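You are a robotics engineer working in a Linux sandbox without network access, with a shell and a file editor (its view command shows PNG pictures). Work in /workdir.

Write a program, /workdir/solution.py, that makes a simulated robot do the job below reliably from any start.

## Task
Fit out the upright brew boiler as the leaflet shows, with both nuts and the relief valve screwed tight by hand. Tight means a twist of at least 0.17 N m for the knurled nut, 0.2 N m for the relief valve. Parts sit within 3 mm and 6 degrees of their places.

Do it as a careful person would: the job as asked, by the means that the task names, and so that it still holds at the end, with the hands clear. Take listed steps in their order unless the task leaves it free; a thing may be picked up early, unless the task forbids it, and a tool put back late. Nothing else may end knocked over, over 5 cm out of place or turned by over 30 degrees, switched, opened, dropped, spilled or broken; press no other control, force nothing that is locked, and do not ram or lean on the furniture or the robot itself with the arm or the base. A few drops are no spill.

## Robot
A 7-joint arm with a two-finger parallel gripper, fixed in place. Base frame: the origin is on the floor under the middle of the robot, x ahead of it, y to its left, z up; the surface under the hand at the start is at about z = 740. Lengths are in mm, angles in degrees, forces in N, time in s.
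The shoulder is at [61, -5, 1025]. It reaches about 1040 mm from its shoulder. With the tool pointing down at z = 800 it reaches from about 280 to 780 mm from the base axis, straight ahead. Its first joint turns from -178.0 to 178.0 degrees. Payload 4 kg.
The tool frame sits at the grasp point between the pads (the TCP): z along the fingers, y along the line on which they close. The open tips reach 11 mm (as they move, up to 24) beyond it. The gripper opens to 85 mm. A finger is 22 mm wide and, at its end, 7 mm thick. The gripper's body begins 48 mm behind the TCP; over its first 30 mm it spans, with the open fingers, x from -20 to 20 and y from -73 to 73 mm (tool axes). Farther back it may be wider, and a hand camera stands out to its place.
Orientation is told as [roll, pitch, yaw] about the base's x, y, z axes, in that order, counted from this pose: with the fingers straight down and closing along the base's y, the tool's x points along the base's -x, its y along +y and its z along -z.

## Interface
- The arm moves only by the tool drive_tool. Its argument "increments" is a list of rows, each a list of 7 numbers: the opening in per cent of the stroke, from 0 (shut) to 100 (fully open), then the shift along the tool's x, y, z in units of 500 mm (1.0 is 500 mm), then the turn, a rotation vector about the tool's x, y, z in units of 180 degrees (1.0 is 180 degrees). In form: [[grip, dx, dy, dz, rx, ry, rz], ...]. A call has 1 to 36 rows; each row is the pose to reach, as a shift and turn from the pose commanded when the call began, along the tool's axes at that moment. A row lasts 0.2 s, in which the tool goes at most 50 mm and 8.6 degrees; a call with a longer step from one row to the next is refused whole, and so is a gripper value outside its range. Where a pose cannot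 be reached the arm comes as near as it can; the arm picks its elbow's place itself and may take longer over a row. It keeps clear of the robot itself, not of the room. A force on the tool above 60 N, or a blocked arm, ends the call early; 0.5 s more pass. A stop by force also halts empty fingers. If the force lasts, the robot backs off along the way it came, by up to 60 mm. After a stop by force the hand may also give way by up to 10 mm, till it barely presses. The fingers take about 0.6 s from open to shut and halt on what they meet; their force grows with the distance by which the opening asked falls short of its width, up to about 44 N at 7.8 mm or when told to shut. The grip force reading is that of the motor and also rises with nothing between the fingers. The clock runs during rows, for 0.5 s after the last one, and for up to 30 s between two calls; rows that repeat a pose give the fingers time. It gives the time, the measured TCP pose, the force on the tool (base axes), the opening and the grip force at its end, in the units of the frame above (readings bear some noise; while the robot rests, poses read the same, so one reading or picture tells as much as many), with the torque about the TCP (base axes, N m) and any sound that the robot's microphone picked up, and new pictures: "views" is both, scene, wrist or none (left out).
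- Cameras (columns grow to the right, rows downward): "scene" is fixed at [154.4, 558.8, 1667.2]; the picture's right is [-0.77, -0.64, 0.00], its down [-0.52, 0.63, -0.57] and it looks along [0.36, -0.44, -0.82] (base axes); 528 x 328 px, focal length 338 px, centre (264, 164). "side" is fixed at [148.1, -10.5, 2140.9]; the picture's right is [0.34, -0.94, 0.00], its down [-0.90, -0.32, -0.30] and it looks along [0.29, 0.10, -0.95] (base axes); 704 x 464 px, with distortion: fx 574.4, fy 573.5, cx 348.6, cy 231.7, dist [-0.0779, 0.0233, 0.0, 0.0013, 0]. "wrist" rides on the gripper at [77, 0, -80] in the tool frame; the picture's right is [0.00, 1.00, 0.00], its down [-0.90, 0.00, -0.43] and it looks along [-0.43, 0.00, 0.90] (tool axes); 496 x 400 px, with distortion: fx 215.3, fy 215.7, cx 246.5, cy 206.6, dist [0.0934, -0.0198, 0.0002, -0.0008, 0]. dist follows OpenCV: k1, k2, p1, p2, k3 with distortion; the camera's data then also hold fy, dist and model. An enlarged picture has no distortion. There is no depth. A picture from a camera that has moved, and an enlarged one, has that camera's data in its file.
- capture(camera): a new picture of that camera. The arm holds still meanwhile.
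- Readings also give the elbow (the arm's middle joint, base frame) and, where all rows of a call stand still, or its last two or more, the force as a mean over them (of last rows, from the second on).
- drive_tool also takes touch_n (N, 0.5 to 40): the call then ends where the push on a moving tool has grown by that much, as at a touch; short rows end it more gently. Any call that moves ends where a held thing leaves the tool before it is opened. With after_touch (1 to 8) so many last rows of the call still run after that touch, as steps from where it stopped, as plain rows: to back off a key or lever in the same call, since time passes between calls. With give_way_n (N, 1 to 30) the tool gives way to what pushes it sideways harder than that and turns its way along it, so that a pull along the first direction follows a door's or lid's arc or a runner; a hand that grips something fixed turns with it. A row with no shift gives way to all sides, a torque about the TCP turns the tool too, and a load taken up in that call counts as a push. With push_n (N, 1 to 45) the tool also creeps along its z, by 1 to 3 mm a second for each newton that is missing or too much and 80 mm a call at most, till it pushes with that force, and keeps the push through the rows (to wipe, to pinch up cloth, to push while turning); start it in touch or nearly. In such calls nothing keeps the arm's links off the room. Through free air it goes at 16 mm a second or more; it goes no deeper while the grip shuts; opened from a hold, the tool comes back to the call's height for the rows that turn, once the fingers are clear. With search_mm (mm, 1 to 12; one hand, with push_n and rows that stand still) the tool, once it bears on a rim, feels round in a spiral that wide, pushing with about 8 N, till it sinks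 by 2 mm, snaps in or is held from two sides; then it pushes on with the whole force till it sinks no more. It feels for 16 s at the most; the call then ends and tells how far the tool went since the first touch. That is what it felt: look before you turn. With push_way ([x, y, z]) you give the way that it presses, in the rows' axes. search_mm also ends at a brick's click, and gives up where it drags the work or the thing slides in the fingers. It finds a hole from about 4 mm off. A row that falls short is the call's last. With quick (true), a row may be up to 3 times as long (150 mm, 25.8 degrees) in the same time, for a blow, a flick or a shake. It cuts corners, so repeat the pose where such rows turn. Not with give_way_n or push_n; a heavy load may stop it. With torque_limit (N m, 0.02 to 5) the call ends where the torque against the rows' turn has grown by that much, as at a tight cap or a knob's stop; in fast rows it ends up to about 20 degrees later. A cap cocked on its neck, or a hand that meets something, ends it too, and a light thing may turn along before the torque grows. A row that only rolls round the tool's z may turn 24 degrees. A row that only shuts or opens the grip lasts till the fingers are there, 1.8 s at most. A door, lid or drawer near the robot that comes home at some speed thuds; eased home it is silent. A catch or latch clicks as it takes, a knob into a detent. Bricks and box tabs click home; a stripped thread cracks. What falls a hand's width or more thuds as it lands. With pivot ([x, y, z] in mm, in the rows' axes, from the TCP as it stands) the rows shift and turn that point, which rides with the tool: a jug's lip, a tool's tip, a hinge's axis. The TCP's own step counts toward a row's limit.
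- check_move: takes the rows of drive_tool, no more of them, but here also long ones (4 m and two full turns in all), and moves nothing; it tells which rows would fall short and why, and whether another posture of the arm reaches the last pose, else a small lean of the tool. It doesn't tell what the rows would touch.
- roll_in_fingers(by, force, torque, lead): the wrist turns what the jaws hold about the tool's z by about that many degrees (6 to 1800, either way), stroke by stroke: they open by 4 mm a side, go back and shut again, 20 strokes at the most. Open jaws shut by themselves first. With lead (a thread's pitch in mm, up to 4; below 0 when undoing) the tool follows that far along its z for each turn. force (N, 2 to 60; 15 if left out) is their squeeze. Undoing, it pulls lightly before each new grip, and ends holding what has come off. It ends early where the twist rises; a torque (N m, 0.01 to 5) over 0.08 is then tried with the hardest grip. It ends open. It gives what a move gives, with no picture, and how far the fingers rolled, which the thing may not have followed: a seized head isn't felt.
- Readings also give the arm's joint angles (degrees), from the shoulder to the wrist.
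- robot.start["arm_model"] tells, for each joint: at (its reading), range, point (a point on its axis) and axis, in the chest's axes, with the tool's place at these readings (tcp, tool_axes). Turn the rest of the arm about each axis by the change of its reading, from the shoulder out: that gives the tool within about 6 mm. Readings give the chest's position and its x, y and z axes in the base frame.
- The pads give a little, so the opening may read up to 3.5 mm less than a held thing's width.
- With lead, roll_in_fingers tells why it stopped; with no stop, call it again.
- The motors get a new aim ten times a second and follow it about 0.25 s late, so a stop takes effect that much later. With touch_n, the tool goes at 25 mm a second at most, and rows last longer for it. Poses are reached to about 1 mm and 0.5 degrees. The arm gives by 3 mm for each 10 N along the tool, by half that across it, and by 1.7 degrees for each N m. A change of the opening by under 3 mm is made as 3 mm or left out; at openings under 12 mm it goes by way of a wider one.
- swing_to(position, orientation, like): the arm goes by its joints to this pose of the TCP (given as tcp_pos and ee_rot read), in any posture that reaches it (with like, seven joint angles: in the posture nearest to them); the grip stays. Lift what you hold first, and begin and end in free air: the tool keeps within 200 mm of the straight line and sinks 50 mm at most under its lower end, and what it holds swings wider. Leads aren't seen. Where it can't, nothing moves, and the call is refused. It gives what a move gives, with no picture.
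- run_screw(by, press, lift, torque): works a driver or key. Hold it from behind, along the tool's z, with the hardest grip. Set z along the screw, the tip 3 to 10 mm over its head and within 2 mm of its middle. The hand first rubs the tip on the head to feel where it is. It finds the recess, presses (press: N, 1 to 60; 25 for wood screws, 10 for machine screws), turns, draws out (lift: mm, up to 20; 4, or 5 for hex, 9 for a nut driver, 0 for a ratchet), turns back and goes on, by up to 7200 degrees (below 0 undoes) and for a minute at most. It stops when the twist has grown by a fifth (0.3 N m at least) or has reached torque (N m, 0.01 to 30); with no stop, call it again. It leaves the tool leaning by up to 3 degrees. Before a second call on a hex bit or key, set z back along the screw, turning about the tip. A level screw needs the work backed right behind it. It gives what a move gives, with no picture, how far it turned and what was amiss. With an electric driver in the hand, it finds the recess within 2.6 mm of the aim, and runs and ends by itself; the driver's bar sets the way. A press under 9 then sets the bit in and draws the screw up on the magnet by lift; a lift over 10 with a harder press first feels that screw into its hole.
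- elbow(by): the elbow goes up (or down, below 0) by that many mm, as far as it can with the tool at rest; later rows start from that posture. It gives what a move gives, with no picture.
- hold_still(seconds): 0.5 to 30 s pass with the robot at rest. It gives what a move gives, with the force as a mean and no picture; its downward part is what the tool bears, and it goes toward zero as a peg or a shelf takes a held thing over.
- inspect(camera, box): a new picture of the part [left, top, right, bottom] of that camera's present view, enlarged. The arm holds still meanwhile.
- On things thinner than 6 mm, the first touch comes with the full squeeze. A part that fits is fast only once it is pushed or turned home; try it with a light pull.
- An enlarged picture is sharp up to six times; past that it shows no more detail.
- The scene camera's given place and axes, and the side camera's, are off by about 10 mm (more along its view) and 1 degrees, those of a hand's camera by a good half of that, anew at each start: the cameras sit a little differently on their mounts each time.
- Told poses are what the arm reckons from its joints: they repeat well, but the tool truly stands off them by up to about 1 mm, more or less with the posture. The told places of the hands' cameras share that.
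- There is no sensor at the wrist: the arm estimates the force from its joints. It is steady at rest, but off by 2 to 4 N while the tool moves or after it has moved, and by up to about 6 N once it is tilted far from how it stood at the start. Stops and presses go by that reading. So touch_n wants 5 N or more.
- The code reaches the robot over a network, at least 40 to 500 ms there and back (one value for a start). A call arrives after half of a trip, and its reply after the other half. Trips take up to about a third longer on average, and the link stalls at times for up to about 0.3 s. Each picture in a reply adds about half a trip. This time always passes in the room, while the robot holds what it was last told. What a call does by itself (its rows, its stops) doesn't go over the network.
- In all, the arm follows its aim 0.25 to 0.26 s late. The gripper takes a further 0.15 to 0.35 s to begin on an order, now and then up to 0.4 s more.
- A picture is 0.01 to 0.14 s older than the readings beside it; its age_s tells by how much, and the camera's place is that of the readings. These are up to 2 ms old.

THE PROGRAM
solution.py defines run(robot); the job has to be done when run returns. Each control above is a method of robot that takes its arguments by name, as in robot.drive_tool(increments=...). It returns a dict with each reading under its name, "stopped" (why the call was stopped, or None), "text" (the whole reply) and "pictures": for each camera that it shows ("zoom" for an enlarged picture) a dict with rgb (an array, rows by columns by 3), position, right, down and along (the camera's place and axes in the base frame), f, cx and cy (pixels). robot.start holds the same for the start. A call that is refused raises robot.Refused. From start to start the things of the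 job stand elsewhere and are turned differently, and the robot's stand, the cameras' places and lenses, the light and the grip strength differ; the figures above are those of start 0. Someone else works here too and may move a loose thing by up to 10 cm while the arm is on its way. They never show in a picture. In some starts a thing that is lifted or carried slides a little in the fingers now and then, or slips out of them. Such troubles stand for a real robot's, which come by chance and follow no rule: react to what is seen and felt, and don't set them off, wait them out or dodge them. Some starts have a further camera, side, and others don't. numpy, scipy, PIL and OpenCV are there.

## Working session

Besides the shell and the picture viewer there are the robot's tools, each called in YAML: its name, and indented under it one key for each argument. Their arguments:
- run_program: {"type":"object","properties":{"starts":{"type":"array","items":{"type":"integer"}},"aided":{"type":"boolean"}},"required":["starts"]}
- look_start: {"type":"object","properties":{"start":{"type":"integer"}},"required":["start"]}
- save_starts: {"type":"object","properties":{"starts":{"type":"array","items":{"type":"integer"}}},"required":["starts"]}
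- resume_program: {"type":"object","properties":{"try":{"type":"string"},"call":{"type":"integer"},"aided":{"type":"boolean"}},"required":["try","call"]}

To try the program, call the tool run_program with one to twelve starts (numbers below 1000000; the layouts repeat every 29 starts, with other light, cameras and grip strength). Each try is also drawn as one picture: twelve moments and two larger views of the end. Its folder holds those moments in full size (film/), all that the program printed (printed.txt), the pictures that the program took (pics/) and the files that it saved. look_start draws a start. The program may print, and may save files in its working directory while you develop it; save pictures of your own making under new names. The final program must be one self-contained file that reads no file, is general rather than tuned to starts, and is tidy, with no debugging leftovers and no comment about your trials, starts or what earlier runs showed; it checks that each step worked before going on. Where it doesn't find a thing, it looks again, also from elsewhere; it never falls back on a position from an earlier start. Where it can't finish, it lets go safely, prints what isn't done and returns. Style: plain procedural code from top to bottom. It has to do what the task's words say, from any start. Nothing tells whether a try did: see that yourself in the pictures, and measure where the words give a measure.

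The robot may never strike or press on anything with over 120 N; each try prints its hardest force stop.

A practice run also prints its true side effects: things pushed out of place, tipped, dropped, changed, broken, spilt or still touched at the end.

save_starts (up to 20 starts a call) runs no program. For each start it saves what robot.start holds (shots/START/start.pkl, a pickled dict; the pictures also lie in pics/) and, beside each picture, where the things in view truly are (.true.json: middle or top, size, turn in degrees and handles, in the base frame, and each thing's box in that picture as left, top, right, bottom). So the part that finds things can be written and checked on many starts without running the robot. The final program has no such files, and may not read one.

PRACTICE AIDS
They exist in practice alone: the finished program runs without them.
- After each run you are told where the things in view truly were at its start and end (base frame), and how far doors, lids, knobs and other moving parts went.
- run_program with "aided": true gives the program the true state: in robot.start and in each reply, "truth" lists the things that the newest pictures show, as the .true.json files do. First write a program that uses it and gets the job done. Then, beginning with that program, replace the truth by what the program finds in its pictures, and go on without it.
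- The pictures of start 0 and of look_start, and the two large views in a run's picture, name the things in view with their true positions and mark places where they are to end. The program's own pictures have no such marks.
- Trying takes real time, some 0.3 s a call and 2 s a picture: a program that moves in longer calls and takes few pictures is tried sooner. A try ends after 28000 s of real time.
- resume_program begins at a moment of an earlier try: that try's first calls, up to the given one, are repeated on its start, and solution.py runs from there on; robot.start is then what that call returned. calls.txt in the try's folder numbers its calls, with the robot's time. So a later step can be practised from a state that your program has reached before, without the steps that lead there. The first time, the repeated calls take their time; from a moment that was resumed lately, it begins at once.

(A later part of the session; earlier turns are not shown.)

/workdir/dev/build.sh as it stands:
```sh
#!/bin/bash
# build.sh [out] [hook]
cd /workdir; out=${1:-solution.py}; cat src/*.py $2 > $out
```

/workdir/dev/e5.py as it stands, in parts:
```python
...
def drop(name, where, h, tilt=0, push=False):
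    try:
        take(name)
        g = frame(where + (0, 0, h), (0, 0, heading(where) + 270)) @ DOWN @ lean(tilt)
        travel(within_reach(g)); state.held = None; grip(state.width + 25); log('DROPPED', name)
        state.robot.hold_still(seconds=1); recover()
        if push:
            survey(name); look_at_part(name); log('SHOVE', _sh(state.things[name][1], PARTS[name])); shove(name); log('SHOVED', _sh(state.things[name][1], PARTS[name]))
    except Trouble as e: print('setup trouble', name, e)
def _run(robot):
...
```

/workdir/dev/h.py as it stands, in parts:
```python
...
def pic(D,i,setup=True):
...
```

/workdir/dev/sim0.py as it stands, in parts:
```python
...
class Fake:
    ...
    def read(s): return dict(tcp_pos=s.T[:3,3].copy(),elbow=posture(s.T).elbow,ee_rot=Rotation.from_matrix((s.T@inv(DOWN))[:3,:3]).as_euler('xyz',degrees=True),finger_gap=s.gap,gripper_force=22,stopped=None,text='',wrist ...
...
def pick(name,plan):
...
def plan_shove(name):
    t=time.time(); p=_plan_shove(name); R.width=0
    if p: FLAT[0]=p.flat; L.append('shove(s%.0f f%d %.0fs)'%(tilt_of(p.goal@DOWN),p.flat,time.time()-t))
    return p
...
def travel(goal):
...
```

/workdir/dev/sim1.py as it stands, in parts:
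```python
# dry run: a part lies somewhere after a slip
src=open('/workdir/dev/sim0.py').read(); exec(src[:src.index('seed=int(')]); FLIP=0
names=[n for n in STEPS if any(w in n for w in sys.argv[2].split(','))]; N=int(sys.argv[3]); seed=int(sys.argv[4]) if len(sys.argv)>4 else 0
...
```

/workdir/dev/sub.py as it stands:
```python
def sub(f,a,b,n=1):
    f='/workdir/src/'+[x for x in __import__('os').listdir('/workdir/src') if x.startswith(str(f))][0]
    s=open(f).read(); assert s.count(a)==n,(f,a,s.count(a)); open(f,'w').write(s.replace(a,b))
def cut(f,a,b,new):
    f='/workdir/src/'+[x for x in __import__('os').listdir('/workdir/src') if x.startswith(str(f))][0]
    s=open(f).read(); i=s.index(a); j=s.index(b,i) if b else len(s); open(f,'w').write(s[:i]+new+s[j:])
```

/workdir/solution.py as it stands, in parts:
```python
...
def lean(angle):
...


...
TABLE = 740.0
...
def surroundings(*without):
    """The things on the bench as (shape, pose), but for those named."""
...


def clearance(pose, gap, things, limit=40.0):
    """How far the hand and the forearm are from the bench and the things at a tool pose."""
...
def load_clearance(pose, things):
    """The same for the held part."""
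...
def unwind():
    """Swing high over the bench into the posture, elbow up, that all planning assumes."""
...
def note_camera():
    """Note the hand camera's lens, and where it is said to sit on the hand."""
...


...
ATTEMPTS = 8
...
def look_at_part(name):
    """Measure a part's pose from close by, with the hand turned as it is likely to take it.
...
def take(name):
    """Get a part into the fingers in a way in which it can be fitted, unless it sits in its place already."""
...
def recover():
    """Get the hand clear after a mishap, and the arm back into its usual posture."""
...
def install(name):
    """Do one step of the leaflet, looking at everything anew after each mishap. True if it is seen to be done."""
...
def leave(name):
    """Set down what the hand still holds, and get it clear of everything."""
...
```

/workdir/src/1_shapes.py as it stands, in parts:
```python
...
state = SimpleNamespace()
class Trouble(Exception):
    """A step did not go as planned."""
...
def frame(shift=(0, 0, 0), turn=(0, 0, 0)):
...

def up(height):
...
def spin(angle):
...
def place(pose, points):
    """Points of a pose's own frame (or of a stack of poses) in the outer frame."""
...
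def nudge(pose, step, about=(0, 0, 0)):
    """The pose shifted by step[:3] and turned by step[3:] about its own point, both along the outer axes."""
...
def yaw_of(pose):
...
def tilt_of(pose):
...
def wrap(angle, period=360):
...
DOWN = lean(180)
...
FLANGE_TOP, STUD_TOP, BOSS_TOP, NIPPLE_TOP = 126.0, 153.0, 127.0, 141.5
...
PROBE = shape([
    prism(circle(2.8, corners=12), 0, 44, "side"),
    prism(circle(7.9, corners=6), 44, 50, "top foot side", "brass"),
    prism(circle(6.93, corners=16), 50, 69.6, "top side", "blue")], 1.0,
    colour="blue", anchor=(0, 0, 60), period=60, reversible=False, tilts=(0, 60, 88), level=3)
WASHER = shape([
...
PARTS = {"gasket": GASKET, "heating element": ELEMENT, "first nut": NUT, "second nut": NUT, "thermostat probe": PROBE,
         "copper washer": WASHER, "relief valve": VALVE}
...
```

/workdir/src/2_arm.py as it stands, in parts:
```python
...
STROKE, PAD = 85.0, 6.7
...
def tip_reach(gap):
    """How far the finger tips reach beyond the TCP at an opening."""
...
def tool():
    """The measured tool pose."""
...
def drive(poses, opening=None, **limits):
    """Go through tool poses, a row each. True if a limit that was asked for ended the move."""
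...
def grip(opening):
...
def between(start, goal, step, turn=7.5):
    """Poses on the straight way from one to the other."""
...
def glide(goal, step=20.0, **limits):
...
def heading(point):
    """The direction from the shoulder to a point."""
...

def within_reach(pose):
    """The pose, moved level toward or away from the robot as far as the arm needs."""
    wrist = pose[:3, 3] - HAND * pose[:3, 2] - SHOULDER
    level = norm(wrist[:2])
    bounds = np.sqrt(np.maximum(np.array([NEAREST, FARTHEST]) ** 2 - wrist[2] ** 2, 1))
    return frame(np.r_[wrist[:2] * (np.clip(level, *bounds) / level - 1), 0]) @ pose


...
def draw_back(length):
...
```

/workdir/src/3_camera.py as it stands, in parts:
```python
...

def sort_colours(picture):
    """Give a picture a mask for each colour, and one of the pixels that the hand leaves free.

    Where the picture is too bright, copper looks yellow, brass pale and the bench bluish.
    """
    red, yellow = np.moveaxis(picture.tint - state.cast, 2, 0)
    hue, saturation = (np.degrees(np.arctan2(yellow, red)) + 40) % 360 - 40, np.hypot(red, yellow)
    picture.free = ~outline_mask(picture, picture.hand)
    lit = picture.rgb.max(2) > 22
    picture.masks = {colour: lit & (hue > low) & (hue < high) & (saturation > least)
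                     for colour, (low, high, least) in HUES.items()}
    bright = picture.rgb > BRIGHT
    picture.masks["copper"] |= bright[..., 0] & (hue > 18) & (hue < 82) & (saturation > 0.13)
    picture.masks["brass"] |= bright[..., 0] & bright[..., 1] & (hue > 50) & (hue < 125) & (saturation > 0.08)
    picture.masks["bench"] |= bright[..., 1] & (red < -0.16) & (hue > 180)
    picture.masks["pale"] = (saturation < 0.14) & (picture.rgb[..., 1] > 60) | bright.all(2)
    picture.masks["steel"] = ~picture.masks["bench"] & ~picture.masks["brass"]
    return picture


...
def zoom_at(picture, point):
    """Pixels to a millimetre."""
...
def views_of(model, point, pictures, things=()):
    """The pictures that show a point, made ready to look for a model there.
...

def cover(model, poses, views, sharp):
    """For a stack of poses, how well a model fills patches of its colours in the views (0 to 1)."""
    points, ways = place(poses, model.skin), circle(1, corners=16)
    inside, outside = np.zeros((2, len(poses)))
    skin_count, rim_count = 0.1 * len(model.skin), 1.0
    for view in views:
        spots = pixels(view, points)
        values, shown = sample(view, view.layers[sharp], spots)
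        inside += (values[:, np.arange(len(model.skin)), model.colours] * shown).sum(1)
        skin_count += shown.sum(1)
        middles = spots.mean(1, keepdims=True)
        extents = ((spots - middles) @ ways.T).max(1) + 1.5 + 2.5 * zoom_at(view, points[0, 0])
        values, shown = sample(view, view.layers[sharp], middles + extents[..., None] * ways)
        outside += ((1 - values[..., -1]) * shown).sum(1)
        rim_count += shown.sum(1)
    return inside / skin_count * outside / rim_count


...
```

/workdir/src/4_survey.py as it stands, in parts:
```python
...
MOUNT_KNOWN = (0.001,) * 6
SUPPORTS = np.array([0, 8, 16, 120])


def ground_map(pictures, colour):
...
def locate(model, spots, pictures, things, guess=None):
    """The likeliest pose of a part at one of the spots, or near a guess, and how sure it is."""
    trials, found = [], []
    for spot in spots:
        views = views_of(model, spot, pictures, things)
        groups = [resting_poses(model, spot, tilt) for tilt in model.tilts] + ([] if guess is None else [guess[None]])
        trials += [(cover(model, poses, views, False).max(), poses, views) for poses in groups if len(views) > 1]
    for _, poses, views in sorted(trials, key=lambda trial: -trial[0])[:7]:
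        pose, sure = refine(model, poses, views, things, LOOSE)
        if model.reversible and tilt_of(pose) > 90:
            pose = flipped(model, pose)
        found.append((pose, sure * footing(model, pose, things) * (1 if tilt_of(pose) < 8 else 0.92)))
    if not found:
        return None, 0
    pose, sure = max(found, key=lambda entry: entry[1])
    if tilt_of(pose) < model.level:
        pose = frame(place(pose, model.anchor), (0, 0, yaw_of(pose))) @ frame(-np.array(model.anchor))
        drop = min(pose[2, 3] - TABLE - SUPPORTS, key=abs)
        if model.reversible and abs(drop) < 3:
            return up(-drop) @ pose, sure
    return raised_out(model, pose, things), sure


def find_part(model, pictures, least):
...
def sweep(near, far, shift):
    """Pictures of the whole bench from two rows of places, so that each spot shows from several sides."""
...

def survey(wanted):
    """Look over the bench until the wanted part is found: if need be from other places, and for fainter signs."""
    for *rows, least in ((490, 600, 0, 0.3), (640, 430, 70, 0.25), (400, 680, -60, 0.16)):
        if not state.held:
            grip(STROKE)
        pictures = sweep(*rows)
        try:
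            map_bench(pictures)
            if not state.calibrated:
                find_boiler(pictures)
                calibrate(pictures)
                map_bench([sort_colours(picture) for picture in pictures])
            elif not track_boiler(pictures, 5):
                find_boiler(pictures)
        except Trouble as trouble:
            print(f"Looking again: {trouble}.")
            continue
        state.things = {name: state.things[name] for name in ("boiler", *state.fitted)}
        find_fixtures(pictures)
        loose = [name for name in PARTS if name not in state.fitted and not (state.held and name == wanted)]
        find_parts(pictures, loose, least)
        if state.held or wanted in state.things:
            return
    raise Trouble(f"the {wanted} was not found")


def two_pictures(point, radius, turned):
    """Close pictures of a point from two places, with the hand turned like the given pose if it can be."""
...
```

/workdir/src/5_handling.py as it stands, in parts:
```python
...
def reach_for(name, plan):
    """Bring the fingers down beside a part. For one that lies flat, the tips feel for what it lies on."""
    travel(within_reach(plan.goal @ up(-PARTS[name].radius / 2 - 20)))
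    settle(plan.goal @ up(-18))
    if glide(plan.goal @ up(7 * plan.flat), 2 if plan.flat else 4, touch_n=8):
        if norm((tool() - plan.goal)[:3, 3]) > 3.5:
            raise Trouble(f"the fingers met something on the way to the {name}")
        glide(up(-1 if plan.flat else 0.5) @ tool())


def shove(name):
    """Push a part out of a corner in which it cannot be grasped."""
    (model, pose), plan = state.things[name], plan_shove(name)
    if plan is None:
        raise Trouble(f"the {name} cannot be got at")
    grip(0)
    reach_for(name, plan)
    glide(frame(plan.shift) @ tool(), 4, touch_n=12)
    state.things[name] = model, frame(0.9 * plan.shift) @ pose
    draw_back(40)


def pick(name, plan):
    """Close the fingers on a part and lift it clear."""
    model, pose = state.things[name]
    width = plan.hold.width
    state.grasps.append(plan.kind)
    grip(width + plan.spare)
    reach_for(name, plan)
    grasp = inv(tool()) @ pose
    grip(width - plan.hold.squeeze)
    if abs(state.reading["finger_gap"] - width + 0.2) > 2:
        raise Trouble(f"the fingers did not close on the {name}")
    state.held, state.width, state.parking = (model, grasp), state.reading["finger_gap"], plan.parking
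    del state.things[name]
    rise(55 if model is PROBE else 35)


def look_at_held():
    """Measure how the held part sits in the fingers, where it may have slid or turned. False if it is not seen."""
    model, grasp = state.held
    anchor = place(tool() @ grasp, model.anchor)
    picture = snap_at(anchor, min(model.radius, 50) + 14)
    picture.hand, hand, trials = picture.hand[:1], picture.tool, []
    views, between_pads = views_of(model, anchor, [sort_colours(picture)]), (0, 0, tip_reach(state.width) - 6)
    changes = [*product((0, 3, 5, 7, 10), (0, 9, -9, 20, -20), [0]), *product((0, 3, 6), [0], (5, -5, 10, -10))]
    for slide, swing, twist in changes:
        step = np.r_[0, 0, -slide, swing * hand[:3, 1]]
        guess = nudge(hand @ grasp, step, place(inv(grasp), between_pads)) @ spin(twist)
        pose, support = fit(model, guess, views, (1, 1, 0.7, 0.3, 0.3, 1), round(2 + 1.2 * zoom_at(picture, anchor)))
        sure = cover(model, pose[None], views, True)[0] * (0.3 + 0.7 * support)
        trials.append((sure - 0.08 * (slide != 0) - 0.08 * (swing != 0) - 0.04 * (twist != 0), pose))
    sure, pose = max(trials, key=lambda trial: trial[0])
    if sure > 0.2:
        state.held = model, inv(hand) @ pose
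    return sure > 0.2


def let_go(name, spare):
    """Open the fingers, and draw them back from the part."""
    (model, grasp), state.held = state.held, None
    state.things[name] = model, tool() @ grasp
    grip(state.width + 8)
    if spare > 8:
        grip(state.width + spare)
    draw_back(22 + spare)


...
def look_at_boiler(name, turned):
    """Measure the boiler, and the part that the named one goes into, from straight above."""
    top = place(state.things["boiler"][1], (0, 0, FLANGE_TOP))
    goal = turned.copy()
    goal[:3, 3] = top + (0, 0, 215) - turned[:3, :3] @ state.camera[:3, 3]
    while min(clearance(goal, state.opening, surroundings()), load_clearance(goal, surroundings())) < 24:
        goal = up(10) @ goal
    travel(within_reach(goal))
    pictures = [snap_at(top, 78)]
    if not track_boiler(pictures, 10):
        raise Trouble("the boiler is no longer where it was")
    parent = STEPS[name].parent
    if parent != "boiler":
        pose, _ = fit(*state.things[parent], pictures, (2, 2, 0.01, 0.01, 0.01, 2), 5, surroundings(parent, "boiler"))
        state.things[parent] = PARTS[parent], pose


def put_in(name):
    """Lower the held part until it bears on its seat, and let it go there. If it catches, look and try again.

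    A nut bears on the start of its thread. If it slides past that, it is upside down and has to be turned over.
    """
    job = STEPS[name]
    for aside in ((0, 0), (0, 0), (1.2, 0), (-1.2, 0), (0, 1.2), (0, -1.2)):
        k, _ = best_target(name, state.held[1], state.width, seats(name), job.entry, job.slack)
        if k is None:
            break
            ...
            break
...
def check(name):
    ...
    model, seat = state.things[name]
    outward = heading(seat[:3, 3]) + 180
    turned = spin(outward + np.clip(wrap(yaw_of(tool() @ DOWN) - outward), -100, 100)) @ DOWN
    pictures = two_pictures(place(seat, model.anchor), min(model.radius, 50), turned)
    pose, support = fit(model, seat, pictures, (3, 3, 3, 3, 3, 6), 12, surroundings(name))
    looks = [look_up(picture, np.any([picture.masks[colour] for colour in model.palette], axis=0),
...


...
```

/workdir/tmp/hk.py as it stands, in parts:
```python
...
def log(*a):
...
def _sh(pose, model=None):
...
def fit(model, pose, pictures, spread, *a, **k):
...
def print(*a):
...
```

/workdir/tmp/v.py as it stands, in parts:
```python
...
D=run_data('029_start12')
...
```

View /workdir/tmp/m.png

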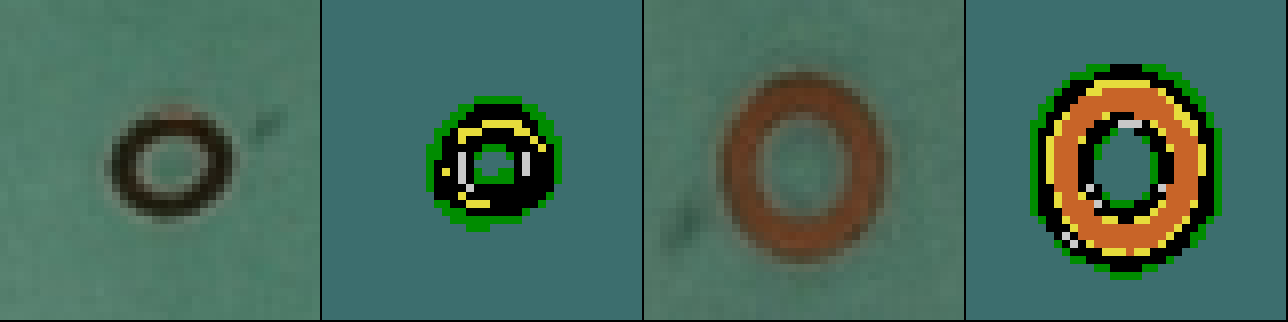

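```bash
cd /workdir && cat > tmp/ed.py <<'EOF'
exec(open('/workdir/dev/sub.py').read())
sub(3,'''def sort_colours(picture):
    """Give a picture a mask for each colour, and one of the pixels that the hand leaves free.

    Where the picture is too bright, copper looks yellow, brass pale and the bench bluish.
''','''def rings(mask):
    """The patches of a mask that are shaped like a washer."""
    found = np.zeros(mask.shape, np.uint8)
    contours, links = cv2.findContours(mask.astype(np.uint8), cv2.RETR_CCOMP, cv2.CHAIN_APPROX_SIMPLE)
    for k, hole in enumerate(contours):
        outer = contours[links[0, k, 3]]
        if links[0, k, 3] >= 0 and 0.15 < cv2.contourArea(hole) / cv2.contourArea(outer) < 0.55:
            cv2.fillPoly(found, [outer, hole], 1)
    return found > 0


def sort_colours(picture):
    """Give a picture a mask for each colour, and one of the pixels that the hand leaves free.

    Where the picture is too bright, copper looks yellow, brass pale and the bench bluish.
    Where the washer mirrors the dark room, it is only a dark ring.
''')
sub(3,'''    picture.masks["pale"] =''','''    dark = picture.rgb[..., 1] < 0.6 * cv2.medianBlur(picture.rgb[..., 1].astype(np.uint8), 61)
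    picture.masks["copper"] |= rings(picture.free & (dark | picture.masks["copper"]))
    picture.masks["pale"] =''')
EOF
python3 tmp/ed.py; cat >> tmp/v.py <<'EOF'
p=pic(D,160); model,grasp=PARTS['copper washer'],D['pics'][160]['held'][1]; p.hand=p.hand[:1]; hand=p.tool; anchor=place(hand@grasp,model.anchor)
views=views_of(model,anchor,[sort_colours(p)])
for swing in (0,9,-9):
    guess=nudge(hand@grasp,np.r_[0,0,0,swing*hand[:3,1]],place(inv(grasp),(0,0,tip_reach(24)-6)))
    pose,support=fit(model,guess,views,(1,1,.7,.3,.3,1),round(2+1.2*zoom_at(p,anchor)))
    print(swing,support,cover(model,pose[None],views,True))
t=time.time(); sort_colours(p); print(time.time()-t)
EOF
OPENBLAS_NUM_THREADS=1 python3 tmp/v.py | tail -24; cat dev/ev.py
```

```text
 [ 788.41   77.56  836.  ]
 [ 765.68   80.48  908.  ]
 [ 396.21  -43.68  884.  ]
 [ 808.93  -46.53  820.  ]
 [ 779.54   77.95  812.  ]
 [ 834.28   54.32  852.  ]
 [ 816.17  -38.88  808.  ]
 [ 801.05  140.5   760.  ]
 [ 380.13   70.75  912.  ]
 [ 854.15   43.73  856.  ]
 [ 564.44  126.34  892.  ]
 [ 757.72   -8.92  916.  ]
 [ 783.83 -410.76  872.  ]
 [ 418.73  215.62  876.  ]
 [ 785.18  -53.11  836.  ]
 [ 525.67  158.3   764.  ]]
(array([[   1.  ,    0.05,    0.  ,  604.5 ],
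       [  -0.05,    1.  ,    0.  , -378.99],
       [   0.  ,    0.  ,    1.  ,  740.  ],
       [   0.  ,    0.  ,    0.  ,    1.  ]]), np.float64(0.773300724943824))
0 0.4008748338754297 [0.13]
9 0.5726400532505729 [0.08]
-9 0.33601157670562093 [0.1]
0.02164292335510254
# offline score of survey and close looks: ev.py gain run...
exec(open('/workdir/dev/h.py').read())
import os,re
cv2.setNumThreads(1)
gain=float(sys.argv[1])
def gpic(D,i,setup=True):
    p=pic(D,i,setup)
    if gain!=1:
        del p.jpg; p.rgb=np.clip(p.rgb*gain,0,250); revive(p); sort_colours(p)
    return p
def err(name,pose,truth):
    m=PARTS[name]; c=place(pose,(0,0,50.5) if m is ELEMENT else m.middle)
    T=[t for t in truth if name.split()[-1] in t['name']]
    if not T: return '?'
    t=min(T,key=lambda t:norm(c-t['centre'])); e=norm(c-t['centre']); dt=abs(tilt_of(pose)-(min(t['tilt'],180-t['tilt']) if m.reversible else t['tilt']))
    return '!(%.0f,%.0f)'%(e,dt) if e>4 or dt>9 else ''
_locate=locate; S=[]
def locate(*a):
    r=_locate(*a); S.append(r[1]); return r
for run in sys.argv[2:]:
    if not os.path.exists('runs/%s/data.pkl'%run): continue
    D=run_data(run); P=[gpic(D,i) for i in range(10)]
    if gain!=1: balance_colours(P); [sort_colours(p) for p in P]
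    pic(D,15); boiler=state.things['boiler']; cam=state.camera; truth=[t for d in D['pics'][:10] for t in d['truth'] or []]
    out=[]; map_bench(P)
    if 'B' in os.environ.get('EV',''):
        state.calibrated=False; state.camera=CAMERA.copy()
        try: find_boiler(P); out.append('B%.0f'%norm((state.things['boiler'][1]-boiler[1])[:3,3]))
        except Trouble: out.append('!NOBOILER')
    state.camera=cam; state.calibrated=True; state.things={'boiler':boiler}; find_fixtures(P); S.clear(); find_parts(P,list(PARTS))
    out.append('brd%d'%sum(n.startswith('board') for n in state.things))
    for n,s in zip(sorted(PARTS,key=lambda n:-PARTS[n].radius),S): out.append('%s %.2f%s'%(n.split()[-1][:3],s,err(n,state.things[n][1],truth) if n in state.things else '!MISS'))
    out.append('|'); name=None; ids=[]
    for l in open('runs/%s/log.txt'%run):
        m=re.search(r'< plan_grasp (.*?) (parking|NONE)',l)
        if m: name=m.group(1); ids=[]
        m=re.search(r'snap (\d+)',l)
        if m: ids.append(int(m.group(1)))
        if '< locate' in l and len(ids)==2 and name:
            Q=[gpic(D,i) for i in ids]; ids=[]
            if name not in state.things: continue
            model,pose=state.things[name]; explain(Q,surroundings(name),[(model,pose)]); r=locate(model,[place(pose,model.anchor)],Q,surroundings(name),pose)
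            out.append('%s %.2f%s'%(name.split()[-1][:3],r[1],err(name,r[0],[t for q in Q for t in q.truth or []]) if r[0] is not None else '!MISS'))
    print(run[:3],run[9:],' '.join(out).replace('0.','.'),flush=True)
```

```bash
cd /workdir && cat > tmp/ed.py <<'EOF'
exec(open('/workdir/dev/sub.py').read())
sub(3,'''def cover(model, poses, views, sharp):
    """For a stack of poses, how well a model fills patches of its colours in the views (0 to 1)."""
''','''def cover(model, poses, views, sharp, strict=1.0):
    """For a stack of poses, how well a model fills patches of its colours in the views (0 to 1).

    "strict" is how much it counts against a pose that those colours go on around the model.
    """
''')
sub(3,'''    return inside / skin_count * outside / rim_count''','''    return inside / skin_count * (1 - strict + strict * outside / rim_count)''')
cut(5,'''        sure = cover(model, pose[None], views, True)[0] * (0.3 + 0.7 * support)
        trials.append((sure - 0.08''','def let_go(','''        trials.append((pose, 0.3 + 0.7 * support, 0.08 * (slide != 0) + 0.08 * (swing != 0) + 0.04 * (twist != 0)))
    poses, edges, doubts = map(np.array, zip(*trials))
    for strict in (1, 0.4):
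        scores = cover(model, poses, views, True, strict) * edges - doubts
        if scores.max() > 0.2:
            state.held = model, inv(hand) @ poses[scores.argmax()]
            return True
    return False


''')
sub(5,'''    if glide(plan.goal @ up(7 * plan.flat), 2 if plan.flat else 4, touch_n=8):
        if norm((tool() - plan.goal)[:3, 3]) > 3.5:
            raise Trouble(f"the fingers met something on the way to the {name}")
        glide(up(-1 if plan.flat else 0.5) @ tool())
''','''    for _ in range(2):
        if not glide(plan.goal @ up(7 * plan.flat), 2 if plan.flat else 4, touch_n=8):
            return
        if norm((tool() - plan.goal)[:3, 3]) < 3.5:
            glide(up(-1 if plan.flat else 0.5) @ tool())
            return
    raise Trouble(f"the fingers met something on the way to the {name}")
''')
cut(5,'def shove(name):','def pick(name, plan):','''def shove(name):
    """Push a part out of a corner in which it cannot be grasped. It has to be found anew after that."""
    plan = plan_shove(name)
    if plan is None:
        raise Trouble(f"the {name} cannot be got at")
    grip(0)
    reach_for(name, plan)
    start = up(max(0, (plan.goal - tool())[2, 3] - 1.5)) @ tool()
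    drive([start] * 2 + between(start, frame(plan.shift) @ start, 4), touch_n=12)
    del state.things[name]
    draw_back(40 + PARTS[name].radius)


''')
sub(5,'''    """Measure the boiler, and the part that the named one goes into, from straight above."""
    top = place(state.things["boiler"][1], (0, 0, FLANGE_TOP))
    goal = turned.copy()
    goal[:3, 3] = top + (0, 0, 215) - turned[:3, :3] @ state.camera[:3, 3]
''','''    """Measure the boiler, and the part that the named one goes into, from straight above.

    The hand is turned as it will be at the seat, unless the camera would then look past the boiler.
    """
    top = place(state.things["boiler"][1], (0, 0, FLANGE_TOP))
    goal = turned.copy() if (turned @ state.camera)[2, 2] < -0.71 else pointing_down(turned, top)
    goal[:3, 3] = top + (0, 0, 215) - goal[:3, :3] @ state.camera[:3, 3]
''')
sub(5,'''    outward = heading(seat[:3, 3]) + 180
    turned = spin(outward + np.clip(wrap(yaw_of(tool() @ DOWN) - outward), -100, 100)) @ DOWN
    pictures = two_pictures(place(seat, model.anchor), min(model.radius, 50), turned)
''','''    pictures = two_pictures(place(seat, model.anchor), min(model.radius, 50), pointing_down(tool(), seat[:3, 3]))
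''')
sub(2,'''def within_reach(pose):''','''def pointing_down(pose, point):
    """An upright attitude of the hand, turned as nearly like a pose as is easy over a point."""
    outward = heading(point) + 180
    return spin(outward + np.clip(wrap(yaw_of(pose @ DOWN) - outward), -100, 100)) @ DOWN


def within_reach(pose):''')
sub(5,'''    for aside in ((0, 0), (0, 0), (1.2, 0), (-1.2, 0), (0, 1.2), (0, -1.2)):''','''    for aside in ((0, 0), (0, 0), (1.3, 0), (-1.3, 0), (0, 1.3), (0, -1.3), (3, 0), (-3, 0), (4.7, 0), (-4.7, 0)):''')
sub(1,'tilts=(0, 60, 88), level=3','tilts=(0, 60, 89), level=5')
sub(4,'''            return up(-drop) @ pose, sure
''','''            return up(-drop) @ pose, sure
    elif model is PROBE and abs(tilt_of(pose) - model.tilts[2]) < model.level:
        pose = nudge(pose, np.r_[0, 0, 0, np.cross((0, 0, model.tilts[2] - tilt_of(pose)), pose[:3, 2])], model.anchor)
''')
sub(4,'''def survey(wanted):
    """Look over the bench until the wanted part is found: if need be from other places, and for fainter signs."""
    for *rows, least in ((490, 600, 0, 0.3), (640, 430, 70, 0.25), (400, 680, -60, 0.16)):
        if not state.held:
            grip(STROKE)
        pictures = sweep(*rows)
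''','''def survey(wanted, first=0):
    """Look over the bench until the wanted part is found: if need be from other places, and for fainter signs."""
    for k, least in enumerate((0.3, 0.25, 0.16), first):
        if not state.held:
            grip(STROKE)
        pictures = sweep(*SWEEPS[k % len(SWEEPS)])
''')
sub(4,'''SUPPORTS = np.array([0, 8, 16, 120])
''','''SUPPORTS = np.array([0, 8, 16, 120])
SWEEPS = ((490, 600, 0), (640, 430, 70), (400, 680, -60))
''')
sub(5,'''                survey(name)
            if name not in state.fitted:''','''                survey(name, attempt // 3)
            if name not in state.fitted:''')
s=open('/workdir/dev/sim0.py').read()
s=s.replace('''    return p
def scene''','''    if p: global MOVED; MOVED=state.things[name][0],frame(.9*p.shift)@state.things[name][1]
    return p
def survey(name,first=0): state.things[name]=MOVED
def scene''').replace("    t=time.time(); p=_plan_shove","    global MOVED\n    t=time.time(); p=_plan_shove").replace("if p: global MOVED; MOVED","if p: MOVED")
open('/workdir/dev/sim0.py','w').write(s)
EOF
python3 tmp/ed.py; export OPENBLAS_NUM_THREADS=1; (python3 dev/ev.py 1 $(cd runs; ls -d 028_*) > tmp/a.txt 2>&1) & (python3 dev/ev.py 1 $(cd runs; ls -d 026_*) > tmp/b.txt 2>&1); wait; cat tmp/a.txt tmp/b.txt | cut -c1-260
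```

```text
028 10 brd2 ele .56 gas .83 pro .44!(7,0) val .65 nut .85 nut .84 was .84 | gas .63 ele .57 ele .68 nut .65 nut .62 pro .64 was .77 val .52 val .65
028 11 brd2 ele .63 gas .76 pro .49!(8,6) val .68 nut .76 nut .64 was .81 | gas .75 ele .67 nut .53 nut .50 pro .62 was .76 val .62 val .64
028 12 brd2 ele .73 gas .81 pro .51 val .68 nut .87 nut .85 was .80 | gas .77 ele .69 nut .63 nut .62 pro .67 was .80 val .59 val .63
028 13 brd2 ele .69 gas .82 pro .52 val .59 nut .83 nut .74 was .83 | gas .79 ele .65 nut .63 nut .64 nut .62 nut .59 pro .65
028 14 brd2 ele .73 gas .81 pro .47!(6,7) val .66 nut .82 nut .73 was .81 | gas .72 ele .67 nut .63 nut .52 pro .65 was .77 val .57 val .59 val .66
028 16 brd2 ele .68 gas .76 pro .50 val .67 nut .79 nut .77 was .86 | gas .81 ele .66 nut .64 nut .64 nut .62 nut .64 nut .55 nut .60 nut .62 nut .57 nut .57 nut .59 pro .65 was .77 val .54 val .63
028 17 brd2 ele .67 gas .76 pro .50 val .66 nut .82 nut .78 was .83 | gas .78 ele .64 nut .61 nut .58 pro .61 was .70 val .62 val .58 val .62
028 8 brd2 ele .70 gas .81 pro .52 val .59 nut .86 nut .69 was .82 | gas .79 ele .65 nut .62 nut .49 pro .59 was .77 val .60 val .64
026 1 brd2 ele .72 gas .82 pro .54 val .63 nut .85 nut .81 was .84 | gas .80 ele .69 nut .64 nut .62 pro .60 was .78 val .58 val .65
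026 10 brd2 ele .56 gas .77 pro .52 val .64 nut .84 nut .83 was .81 | gas .80 ele .57 ele .68 nut .64 nut .64 nut .58
026 11 brd2 ele .65 gas .76 pro .52 val .68 nut .77 nut .70 was .78 | gas .76 ele .66 nut .54
026 2 brd2 ele .68 gas .76 pro .50 val .54!(6,1) nut .81 nut .72 was .82 | gas .78 ele .68 nut .63 nut .65 pro .71 was .76 val .62 val .62
026 3 brd2 ele .71 gas .81 pro .47 val .62 nut .82 nut .75 was .82 | gas .79 ele .67 nut .55 nut .68 pro .68 was .70 val .59 val .64
026 5 brd2 ele .70 gas .75 pro .55 val .45!(5,10) nut .83 nut .68 was .82 | gas .80 ele .70 nut .58 nut .64 pro .65 pro .66 was .76 was .59 val .61 val .57
026 7 brd2 ele .62 gas .69 pro .36!(10,8) val .60 nut .68 nut .66 was .70 | gas .78 ele .62 nut .58 nut .58 nut .51 nut .52 pro .57 was .67 val .57 val .54
026 8 brd2 ele .70 gas .82 pro .53 val .62 nut .86 nut .68 was .84 | gas .80 ele .65 nut .64 nut .52 pro .67 was .77 val .60
```

```bash
cd /workdir && cat > dev/e5.py <<'EOF'

GUARD = 2000; ATTEMPTS = 4
def drop(name, h, tilt=0, push=False, u=0.5):
    try:
        take(name); here = tool()[:3, 3]; b = state.things['boiler'][1][:3, 3]
        way = here - b; way[2] = 0; where = b + way / norm(way) * (95 + u * 60); where[2] = TABLE
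        g = frame(where + (0, 0, h), (0, 0, heading(where) + 270)) @ DOWN @ lean(tilt)
        while min(clearance(g, 40, surroundings()), load_clearance(g, surroundings())) < 8: g = up(10) @ g
        travel(within_reach(g)); state.held = None; grip(state.width + 25); log('DROPPED', name, g[:3, 3])
        state.robot.hold_still(seconds=1); recover()
        if push:
            survey(name); look_at_part(name); log('SHOVE', _sh(state.things[name][1], PARTS[name])); shove(name)
    except Trouble as e: print('setup trouble', name, e)
def do(name):
    ok = install(name); print(name, ok)
    if not ok: leave(name)
def _run(robot):
    vars(state).update(robot=robot, reading=robot.start, calibrated=False, cast=None, opening=STROKE, held=None, width=0, things={}, fitted={}, grasps=[], parking=None)
    unwind(); note_camera(); survey('gasket')
    drop('gasket', 110, 10); do('gasket')
    do('heating element')
    drop('thermostat probe', 130, 12); do('thermostat probe')
    drop('copper washer', 110, 10); do('copper washer')
    globals().update(tighten=lambda n: None, check=lambda n: None)
    drop('first nut', 110, 25); do('first nut')
    drop('relief valve', 110, 10); do('relief valve')
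EOF
cat dev/hook_log.py dev/e5.py > tmp/hk.py; dev/build.sh solution.py tmp/hk.py; python3 -c "import ast;ast.parse(open('solution.py').read())"; OPENBLAS_NUM_THREADS=1 python3 dev/sim0.py "[0,5]"
```

```text
0 370s cpu 25 gask(a0 s0) elem(a0 s0) nut(a0 s0) [0.0] nut(a0 s0) [0.0] prob(a0 s0) wash(a0 s0) valv(a105 s12) valv(a75 s18) valv(a12 s12) [0.0]
5 365s cpu 9 gask(a0 s0) elem(a0 s0) nut(a12 s12) [0.0] nut(a0 s0) [0.0] prob(a6 s6) wash(a0 s0) valv(a60 s33) valv(a18 s18) [0.0]
```

run_program:
  starts: [0,3,6,12,14,11]
  aided: true

```text
start 0: the program ran to its end; ended at 2002 s after 847 calls; force stops 0; side effects: none; picture: runs/030_start0/film.png
truly, at the start (base frame, mm): upright brew boiler middle [588.0, 162.0, 816.0], turned 21.0 degrees; flange gasket middle [574.0, 465.0, 757.0], turned -77.0 degrees; coiled heating element middle [607.0, -189.0, 790.0], turned 31.0 degrees; thermostat probe middle [628.0, -14.0, 787.0], turned -86.0 degrees; copper washer middle [591.0, 382.0, 757.0], turned -77.0 degrees; knurled nut middle [351.0, 418.0, 746.0], turned 62.0 degrees; knurled nut middle [393.0, 314.0, 746.0], turned 101.0 degrees; relief valve middle [586.0, 0.0, 760.0], turned -164.0 degrees; kitting board middle [587.0, -67.0, 790.0], turned -86.0 degrees
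truly, at the end (base frame, mm): upright brew boiler middle [587.0, 165.0, 816.0], turned 20.0 degrees; flange gasket middle [659.0, 322.0, 746.0], turned -141.0 degrees; coiled heating element middle [567.0, 158.0, 830.0], turned -161.0 degrees; thermostat probe middle [621.0, -33.0, 755.0], turned 50.0 degrees; copper washer middle [591.0, 382.0, 757.0], turned -77.0 degrees; knurled nut middle [351.0, 418.0, 746.0], turned 62.0 degrees; knurled nut middle [393.0, 314.0, 746.0], turned 101.0 degrees; relief valve middle [563.0, 34.0, 756.0], turned -161.0 degrees; kitting board middle [586.0, -67.0, 790.0], turned -86.0 degrees; leaflet middle [858.0, 161.0, 873.0], turned -89.0 degrees; kitting board middle [542.0, 411.0, 748.0], turned -77.0 degrees
168 Trouble with the gasket: the fingers did not close on the gasket.
230 Trouble with the gasket: the fingers did not close on the gasket.
297 Trouble with the gasket: the fingers did not close on the gasket.
359 Trouble with the gasket: stopped in row 1: the held thing left the tool; the commanded pose is now the measured one.
359 gasket False
402 Trouble with the heating element: the heating element is not seen in its place.
489 Trouble with the heating element: the heating element is not seen in its place.
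590 Trouble with the heating element: the heating element is not seen in its place.
669 Trouble with the heating element: the heating element is not seen in its place.
669 heating element False
1152 Trouble with the thermostat probe: the thermostat probe is no longer where it was.
1408 Trouble with the thermostat probe: the thermostat probe is no longer where it was.
1473 Trouble with the thermostat probe: the thermostat probe is no longer where it was.
tion.py", line 1725, in g
    try: r = f(*a, **k)
             ~^^^^^^^^^
  File "solution.py", line 1085, in survey
    pictures = sweep(*SWEEPS[k % len(SWEEPS)])
  File "solution.py", line 1051, in sweep
    travel(within_reach(frame((x, y, 1070), (0, 0, yaw + heading((x, y)) / 3)) @ DOWN))
    ~~~~~~^^^^^^^^^^^^^^^^^^^^^^^^^^^^^^^^^^^^^^^^^^^^^^^^^^^^^^^^^^^^^^^^^^^^^^^^^^^^^
  File "solution.py", line 519, in travel
    drive(path + [goal])
    ~~~~~^^^^^^^^^^^^^^^
  File "solution.py", line 386, in drive
    state.reading = state.robot.drive_tool(increments=rows, **limits)
                    ~~~~~~~~~~~~~~~~~~~~~~^^^^^^^^^^^^^^^^^^^^^^^^^^^
  File "solution.py", line 1708, in call
    if r.get('t', 0) > GUARD or CALLS[0] > 2000: raise KeyboardInterrupt('time guard')
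                                                 ^^^^^^^^^^^^^^^^^^^^^^^^^^^^^^^^^^^^^
KeyboardInterrupt: time guard

start 3: the program ran to its end; ended at 664 s after 348 calls; force stops 0; side effects: none; picture: runs/030_start3/film.png
truly, at the start (base frame, mm): upright brew boiler middle [536.0, 217.0, 816.0], turned -2.0 degrees; flange gasket middle [658.0, 469.0, 757.0], turned -97.0 degrees; coiled heating element middle [634.0, 13.0, 790.0], turned -26.0 degrees; thermostat probe middle [645.0, -66.0, 787.0], turned -93.0 degrees; copper washer middle [645.0, 385.0, 757.0], turned -97.0 degrees; knurled nut middle [438.0, 354.0, 746.0], turned 63.0 degrees; knurled nut middle [591.0, 370.0, 754.0], turned -15.0 degrees; relief valve middle [559.0, -109.0, 760.0], turned -45.0 degrees
truly, at the end (base frame, mm): upright brew boiler middle [540.0, 213.0, 816.0], turned -1.0 degrees; flange gasket middle [593.0, 328.0, 752.0], turned -143.0 degrees; coiled heating element middle [715.0, 42.0, 762.0], turned 98.0 degrees; thermostat probe middle [645.0, -66.0, 787.0], turned -93.0 degrees; copper washer middle [645.0, 385.0, 757.0], turned -97.0 degrees; knurled nut middle [438.0, 354.0, 746.0], turned 63.0 degrees; knurled nut middle [591.0, 370.0, 754.0], turned -15.0 degrees; relief valve middle [559.0, -109.0, 760.0], turned -45.0 degrees; kitting board middle [598.0, -114.0, 790.0], turned -93.0 degrees; leaflet middle [875.0, 278.0, 873.0], turned -92.0 degrees; kitting board middle [609.0, 429.0, 748.0], turned -97.0 degrees
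159 Trouble with the gasket: the fingers met something on the way to the gasket.
225 Trouble with the gasket: the fingers met something on the way to the gasket.
293 Trouble with the gasket: the fingers met something on the way to the gasket.
360 Trouble with the gasket: the fingers met something on the way to the gasket.
360 gasket False
402 Trouble with the heating element: the heating element is not seen in its place.
496 Trouble with the heating element: the heating element is not seen in its place.
590 Trouble with the heating element: the heating element is not seen in its place.
661 Trouble with the heating element: the part left the fingers.
661 heating element False

             ~^^^^^^^^^
  File "solution.py", line 1478, in take
    look_at_part(name)
    ~~~~~~~~~~~~^^^^^^
  File "solution.py", line 1364, in look_at_part
    (model, pose), plan = state.things[name], plan_grasp(name)
                                              ~~~~~~~~~~^^^^^^
  File "solution.py", line 1725, in g
    try: r = f(*a, **k)
             ~^^^^^^^^^
  File "solution.py", line 1316, in plan_grasp
    plan = best_grasp(name, pose, things) or (upright and best_grasp(name, pose, things, upright))
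           ~~~~~~~~~~^^^^^^^^^^^^^^^^^^^^
  File "solution.py", line 1279, in best_grasp
    holds, aim = job.holds, (seats(name), job.entry, job.slack)
                             ~~~~~^^^^^^
  File "solution.py", line 1190, in seats
    seat = state.things[STEPS[name].parent][1] @ frame(STEPS[name].seat)
           ~~~~~~~~~~~~^^^^^^^^^^^^^^^^^^^^
KeyError: 'heating element'

start 6: the program ran to its end; ended at 1065 s after 517 calls; force stops 0; side effects: none; picture: runs/030_start6/film.png
truly, at the start (base frame, mm): upright brew boiler middle [711.0, 19.0, 816.0], turned 2.0 degrees; flange gasket middle [616.0, 337.0, 757.0], turned -88.0 degrees; coiled heating element middle [541.0, 17.0, 790.0], turned 30.0 degrees; thermostat probe middle [778.0, -118.0, 787.0], turned -88.0 degrees; copper washer middle [616.0, 252.0, 757.0], turned -88.0 degrees; knurled nut middle [495.0, 295.0, 754.0], turned -177.0 degrees; knurled nut middle [609.0, 137.0, 746.0], turned -32.0 degrees; relief valve middle [737.0, -265.0, 757.0], turned 170.0 degrees; kitting board middle [574.0, 291.0, 748.0], turned -88.0 degrees
truly, at the end (base frame, mm): upright brew boiler middle [711.0, 19.0, 816.0], turned 2.0 degrees; flange gasket middle [689.0, 18.0, 867.0], turned 2.0 degrees; coiled heating element middle [689.0, 19.0, 833.0], turned 2.0 degrees; thermostat probe middle [831.0, -171.0, 751.0], turned -110.0 degrees; copper washer middle [752.0, 20.0, 869.0], turned -58.0 degrees; knurled nut middle [495.0, 295.0, 754.0], turned -177.0 degrees; knurled nut middle [688.0, 55.0, 890.0], turned -26.0 degrees; relief valve middle [752.0, 21.0, 900.0], turned -73.0 degrees; kitting board middle [736.0, -170.0, 790.0], turned -88.0 degrees; leaflet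 middle [977.0, 142.0, 873.0], turned -99.0 degrees; kitting board middle [574.0, 291.0, 748.0], turned -88.0 degrees
180 gasket True
217 heating element True
300 Trouble with the thermostat probe: the thermostat probe cannot be got at.
380 Trouble with the thermostat probe: the thermostat probe cannot be got at.
458 Trouble with the thermostat probe: the thermostat probe cannot be got at.
535 Trouble with the thermostat probe: the thermostat probe cannot be got at.
535 thermostat probe False
646 Trouble with the copper washer: stopped in row 1: the held thing left the tool; the commanded pose is now the measured one.
736 copper washer True
750 setup trouble first nut the fingers did not close on the first nut
754 Trouble with the first nut: the first nut is no longer where it was.
836 first nut True
1065 relief valve True

start 12: the program ran to its end; ended at 1500 s after 766 calls; force stops 0; side effects: none; picture: runs/030_start12/film.png
truly, at the start (base frame, mm): upright brew boiler middle [531.0, 92.0, 816.0], turned -66.0 degrees; flange gasket middle [604.0, 355.0, 757.0], turned -90.0 degrees; coiled heating element middle [683.0, -85.0, 790.0], turned -12.0 degrees; thermostat probe middle [598.0, -138.0, 787.0], turned -79.0 degrees; copper washer middle [601.0, 270.0, 757.0], turned -90.0 degrees; knurled nut middle [519.0, 458.0, 746.0], turned 46.0 degrees; knurled nut middle [413.0, 251.0, 746.0], turned 120.0 degrees; relief valve middle [449.0, -61.0, 752.0], turned 90.0 degrees; kitting board middle [563.0, -196.0, 790.0], turned -79.0 degrees
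truly, at the end (base frame, mm): upright brew boiler middle [524.0, 87.0, 816.0], turned -64.0 degrees; flange gasket middle [563.0, 214.0, 748.0], turned 24.0 degrees; coiled heating element middle [514.0, 107.0, 830.0], turned -64.0 degrees; thermostat probe middle [514.0, 108.0, 866.0], turned 11.0 degrees; copper washer middle [564.0, 208.0, 741.0], turned -73.0 degrees; knurled nut middle [519.0, 458.0, 746.0], turned 46.0 degrees; knurled nut middle [546.0, 122.0, 890.0], turned 8.0 degrees; relief valve middle [541.0, 50.0, 900.0], turned -78.0 degrees; kitting board middle [563.0, -196.0, 790.0], turned -79.0 degrees; kitting board middle [560.0, 310.0, 748.0], turned -90.0 degrees; leaflet middle [865.0, -1.0, 873.0], turned -96.0 degrees
174 Trouble with the gasket: the fingers met something on the way to the gasket.
242 Trouble with the gasket: the fingers met something on the way to the gasket.
310 Trouble with the gasket: the fingers met something on the way to the gasket.
378 Trouble with the gasket: the part left the fingers.
378 gasket False
421 Trouble with the heating element: the heating element is not seen in its place.
484 Trouble with the heating element: the part left the fingers.
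546 Trouble with the heating element: the boiler is no longer where it was.
608 Trouble with the heating element: the heating element is not seen in its place.
608 heating element False
730 thermostat probe True
852 Trouble with the copper washer: the copper washer is no longer where it was.
956 Trouble with the copper washer: the copper washer is no longer where it was.
1060 Trouble with the copper washer: the copper washer is no longer where it was.
1160 Trouble with the copper washer: the copper washer is no longer where it was.
1160 copper washer False
1268 first nut True
1500 relief valve True

start 14: the program ran to its end; ended at 1291 s after 818 calls; force stops 0; side effects: none; picture: runs/030_start14/film.png
truly, at the start (base frame, mm): upright brew boiler middle [652.0, 90.0, 816.0], turned 128.0 degrees; flange gasket middle [624.0, 392.0, 757.0], turned -68.0 degrees; coiled heating element middle [479.0, -109.0, 790.0], turned -155.0 degrees; thermostat probe middle [634.0, -210.0, 787.0], turned -114.0 degrees; copper washer middle [653.0, 312.0, 757.0], turned -68.0 degrees; knurled nut middle [511.0, 307.0, 754.0], turned 59.0 degrees; knurled nut middle [532.0, 233.0, 752.0], turned 38.0 degrees; relief valve middle [459.0, -10.0, 752.0], turned 132.0 degrees; kitting board middle [573.0, -237.0, 790.0], turned -114.0 degrees
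truly, at the end (base frame, mm): upright brew boiler middle [652.0, 90.0, 816.0], turned 128.0 degrees; flange gasket middle [651.0, 90.0, 867.0], turned 129.0 degrees; coiled heating element middle [567.0, -43.0, 790.0], turned 145.0 degrees; thermostat probe middle [568.0, -43.0, 826.0], turned -17.0 degrees; copper washer middle [626.0, 122.0, 869.0], turned 54.0 degrees; knurled nut middle [637.0, 50.0, 890.0], turned -157.0 degrees; knurled nut middle [532.0, 233.0, 752.0], turned 38.0 degrees; relief valve middle [626.0, 122.0, 900.0], turned -141.0 degrees; leaflet middle [897.0, 112.0, 873.0], turned -91.0 degrees; kitting board middle [600.0, 334.0, 748.0], turned -68.0 degrees; kitting board middle [573.0, -237.0, 790.0], turned -114.0 degrees
160 Trouble with the gasket: the fingers met something on the way to the gasket.
243 gasket True
344 Trouble with the heating element: the heating element would not go in.
503 Trouble with the heating element: the heating element would not go in.
653 Trouble with the heating element: the heating element would not go in.
804 Trouble with the heating element: the heating element would not go in.
804 heating element False
922 thermostat probe True
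1022 copper washer True
1110 first nut True
1291 relief valve True

start 11: the program ran to its end; ended at 874 s after 433 calls; force stops 0; side effects: none; picture: runs/030_start11/film.png
truly, at the start (base frame, mm): upright brew boiler middle [734.0, 93.0, 816.0], turned 11.0 degrees; flange gasket middle [631.0, 360.0, 757.0], turned -100.0 degrees; coiled heating element middle [552.0, 37.0, 790.0], turned 44.0 degrees; thermostat probe middle [729.0, -91.0, 787.0], turned -100.0 degrees; copper washer middle [613.0, 277.0, 757.0], turned -100.0 degrees; knurled nut middle [505.0, 382.0, 754.0], turned -94.0 degrees; knurled nut middle [547.0, 236.0, 751.0], turned 135.0 degrees; relief valve middle [537.0, -107.0, 752.0], turned -38.0 degrees; kitting board middle [676.0, -133.0, 790.0], turned -100.0 degrees
truly, at the end (base frame, mm): upright brew boiler middle [734.0, 93.0, 816.0], turned 11.0 degrees; flange gasket middle [711.0, 88.0, 867.0], turned 12.0 degrees; coiled heating element middle [711.0, 88.0, 833.0], turned -168.0 degrees; thermostat probe middle [712.0, 88.0, 869.0], turned 72.0 degrees; copper washer middle [774.0, 101.0, 869.0], turned 79.0 degrees; knurled nut middle [505.0, 382.0, 754.0], turned -94.0 degrees; knurled nut middle [705.0, 124.0, 890.0], turned 137.0 degrees; relief valve middle [774.0, 101.0, 900.0], turned -49.0 degrees; leaflet middle [992.0, 65.0, 873.0], turned -86.0 degrees; kitting board middle [676.0, -133.0, 790.0], turned -100.0 degrees; kitting board middle [580.0, 324.0, 748.0], turned -100.0 degrees
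212 gasket True
255 heating element True
393 thermostat probe True
504 copper washer True
690 first nut True
874 relief valve True
```

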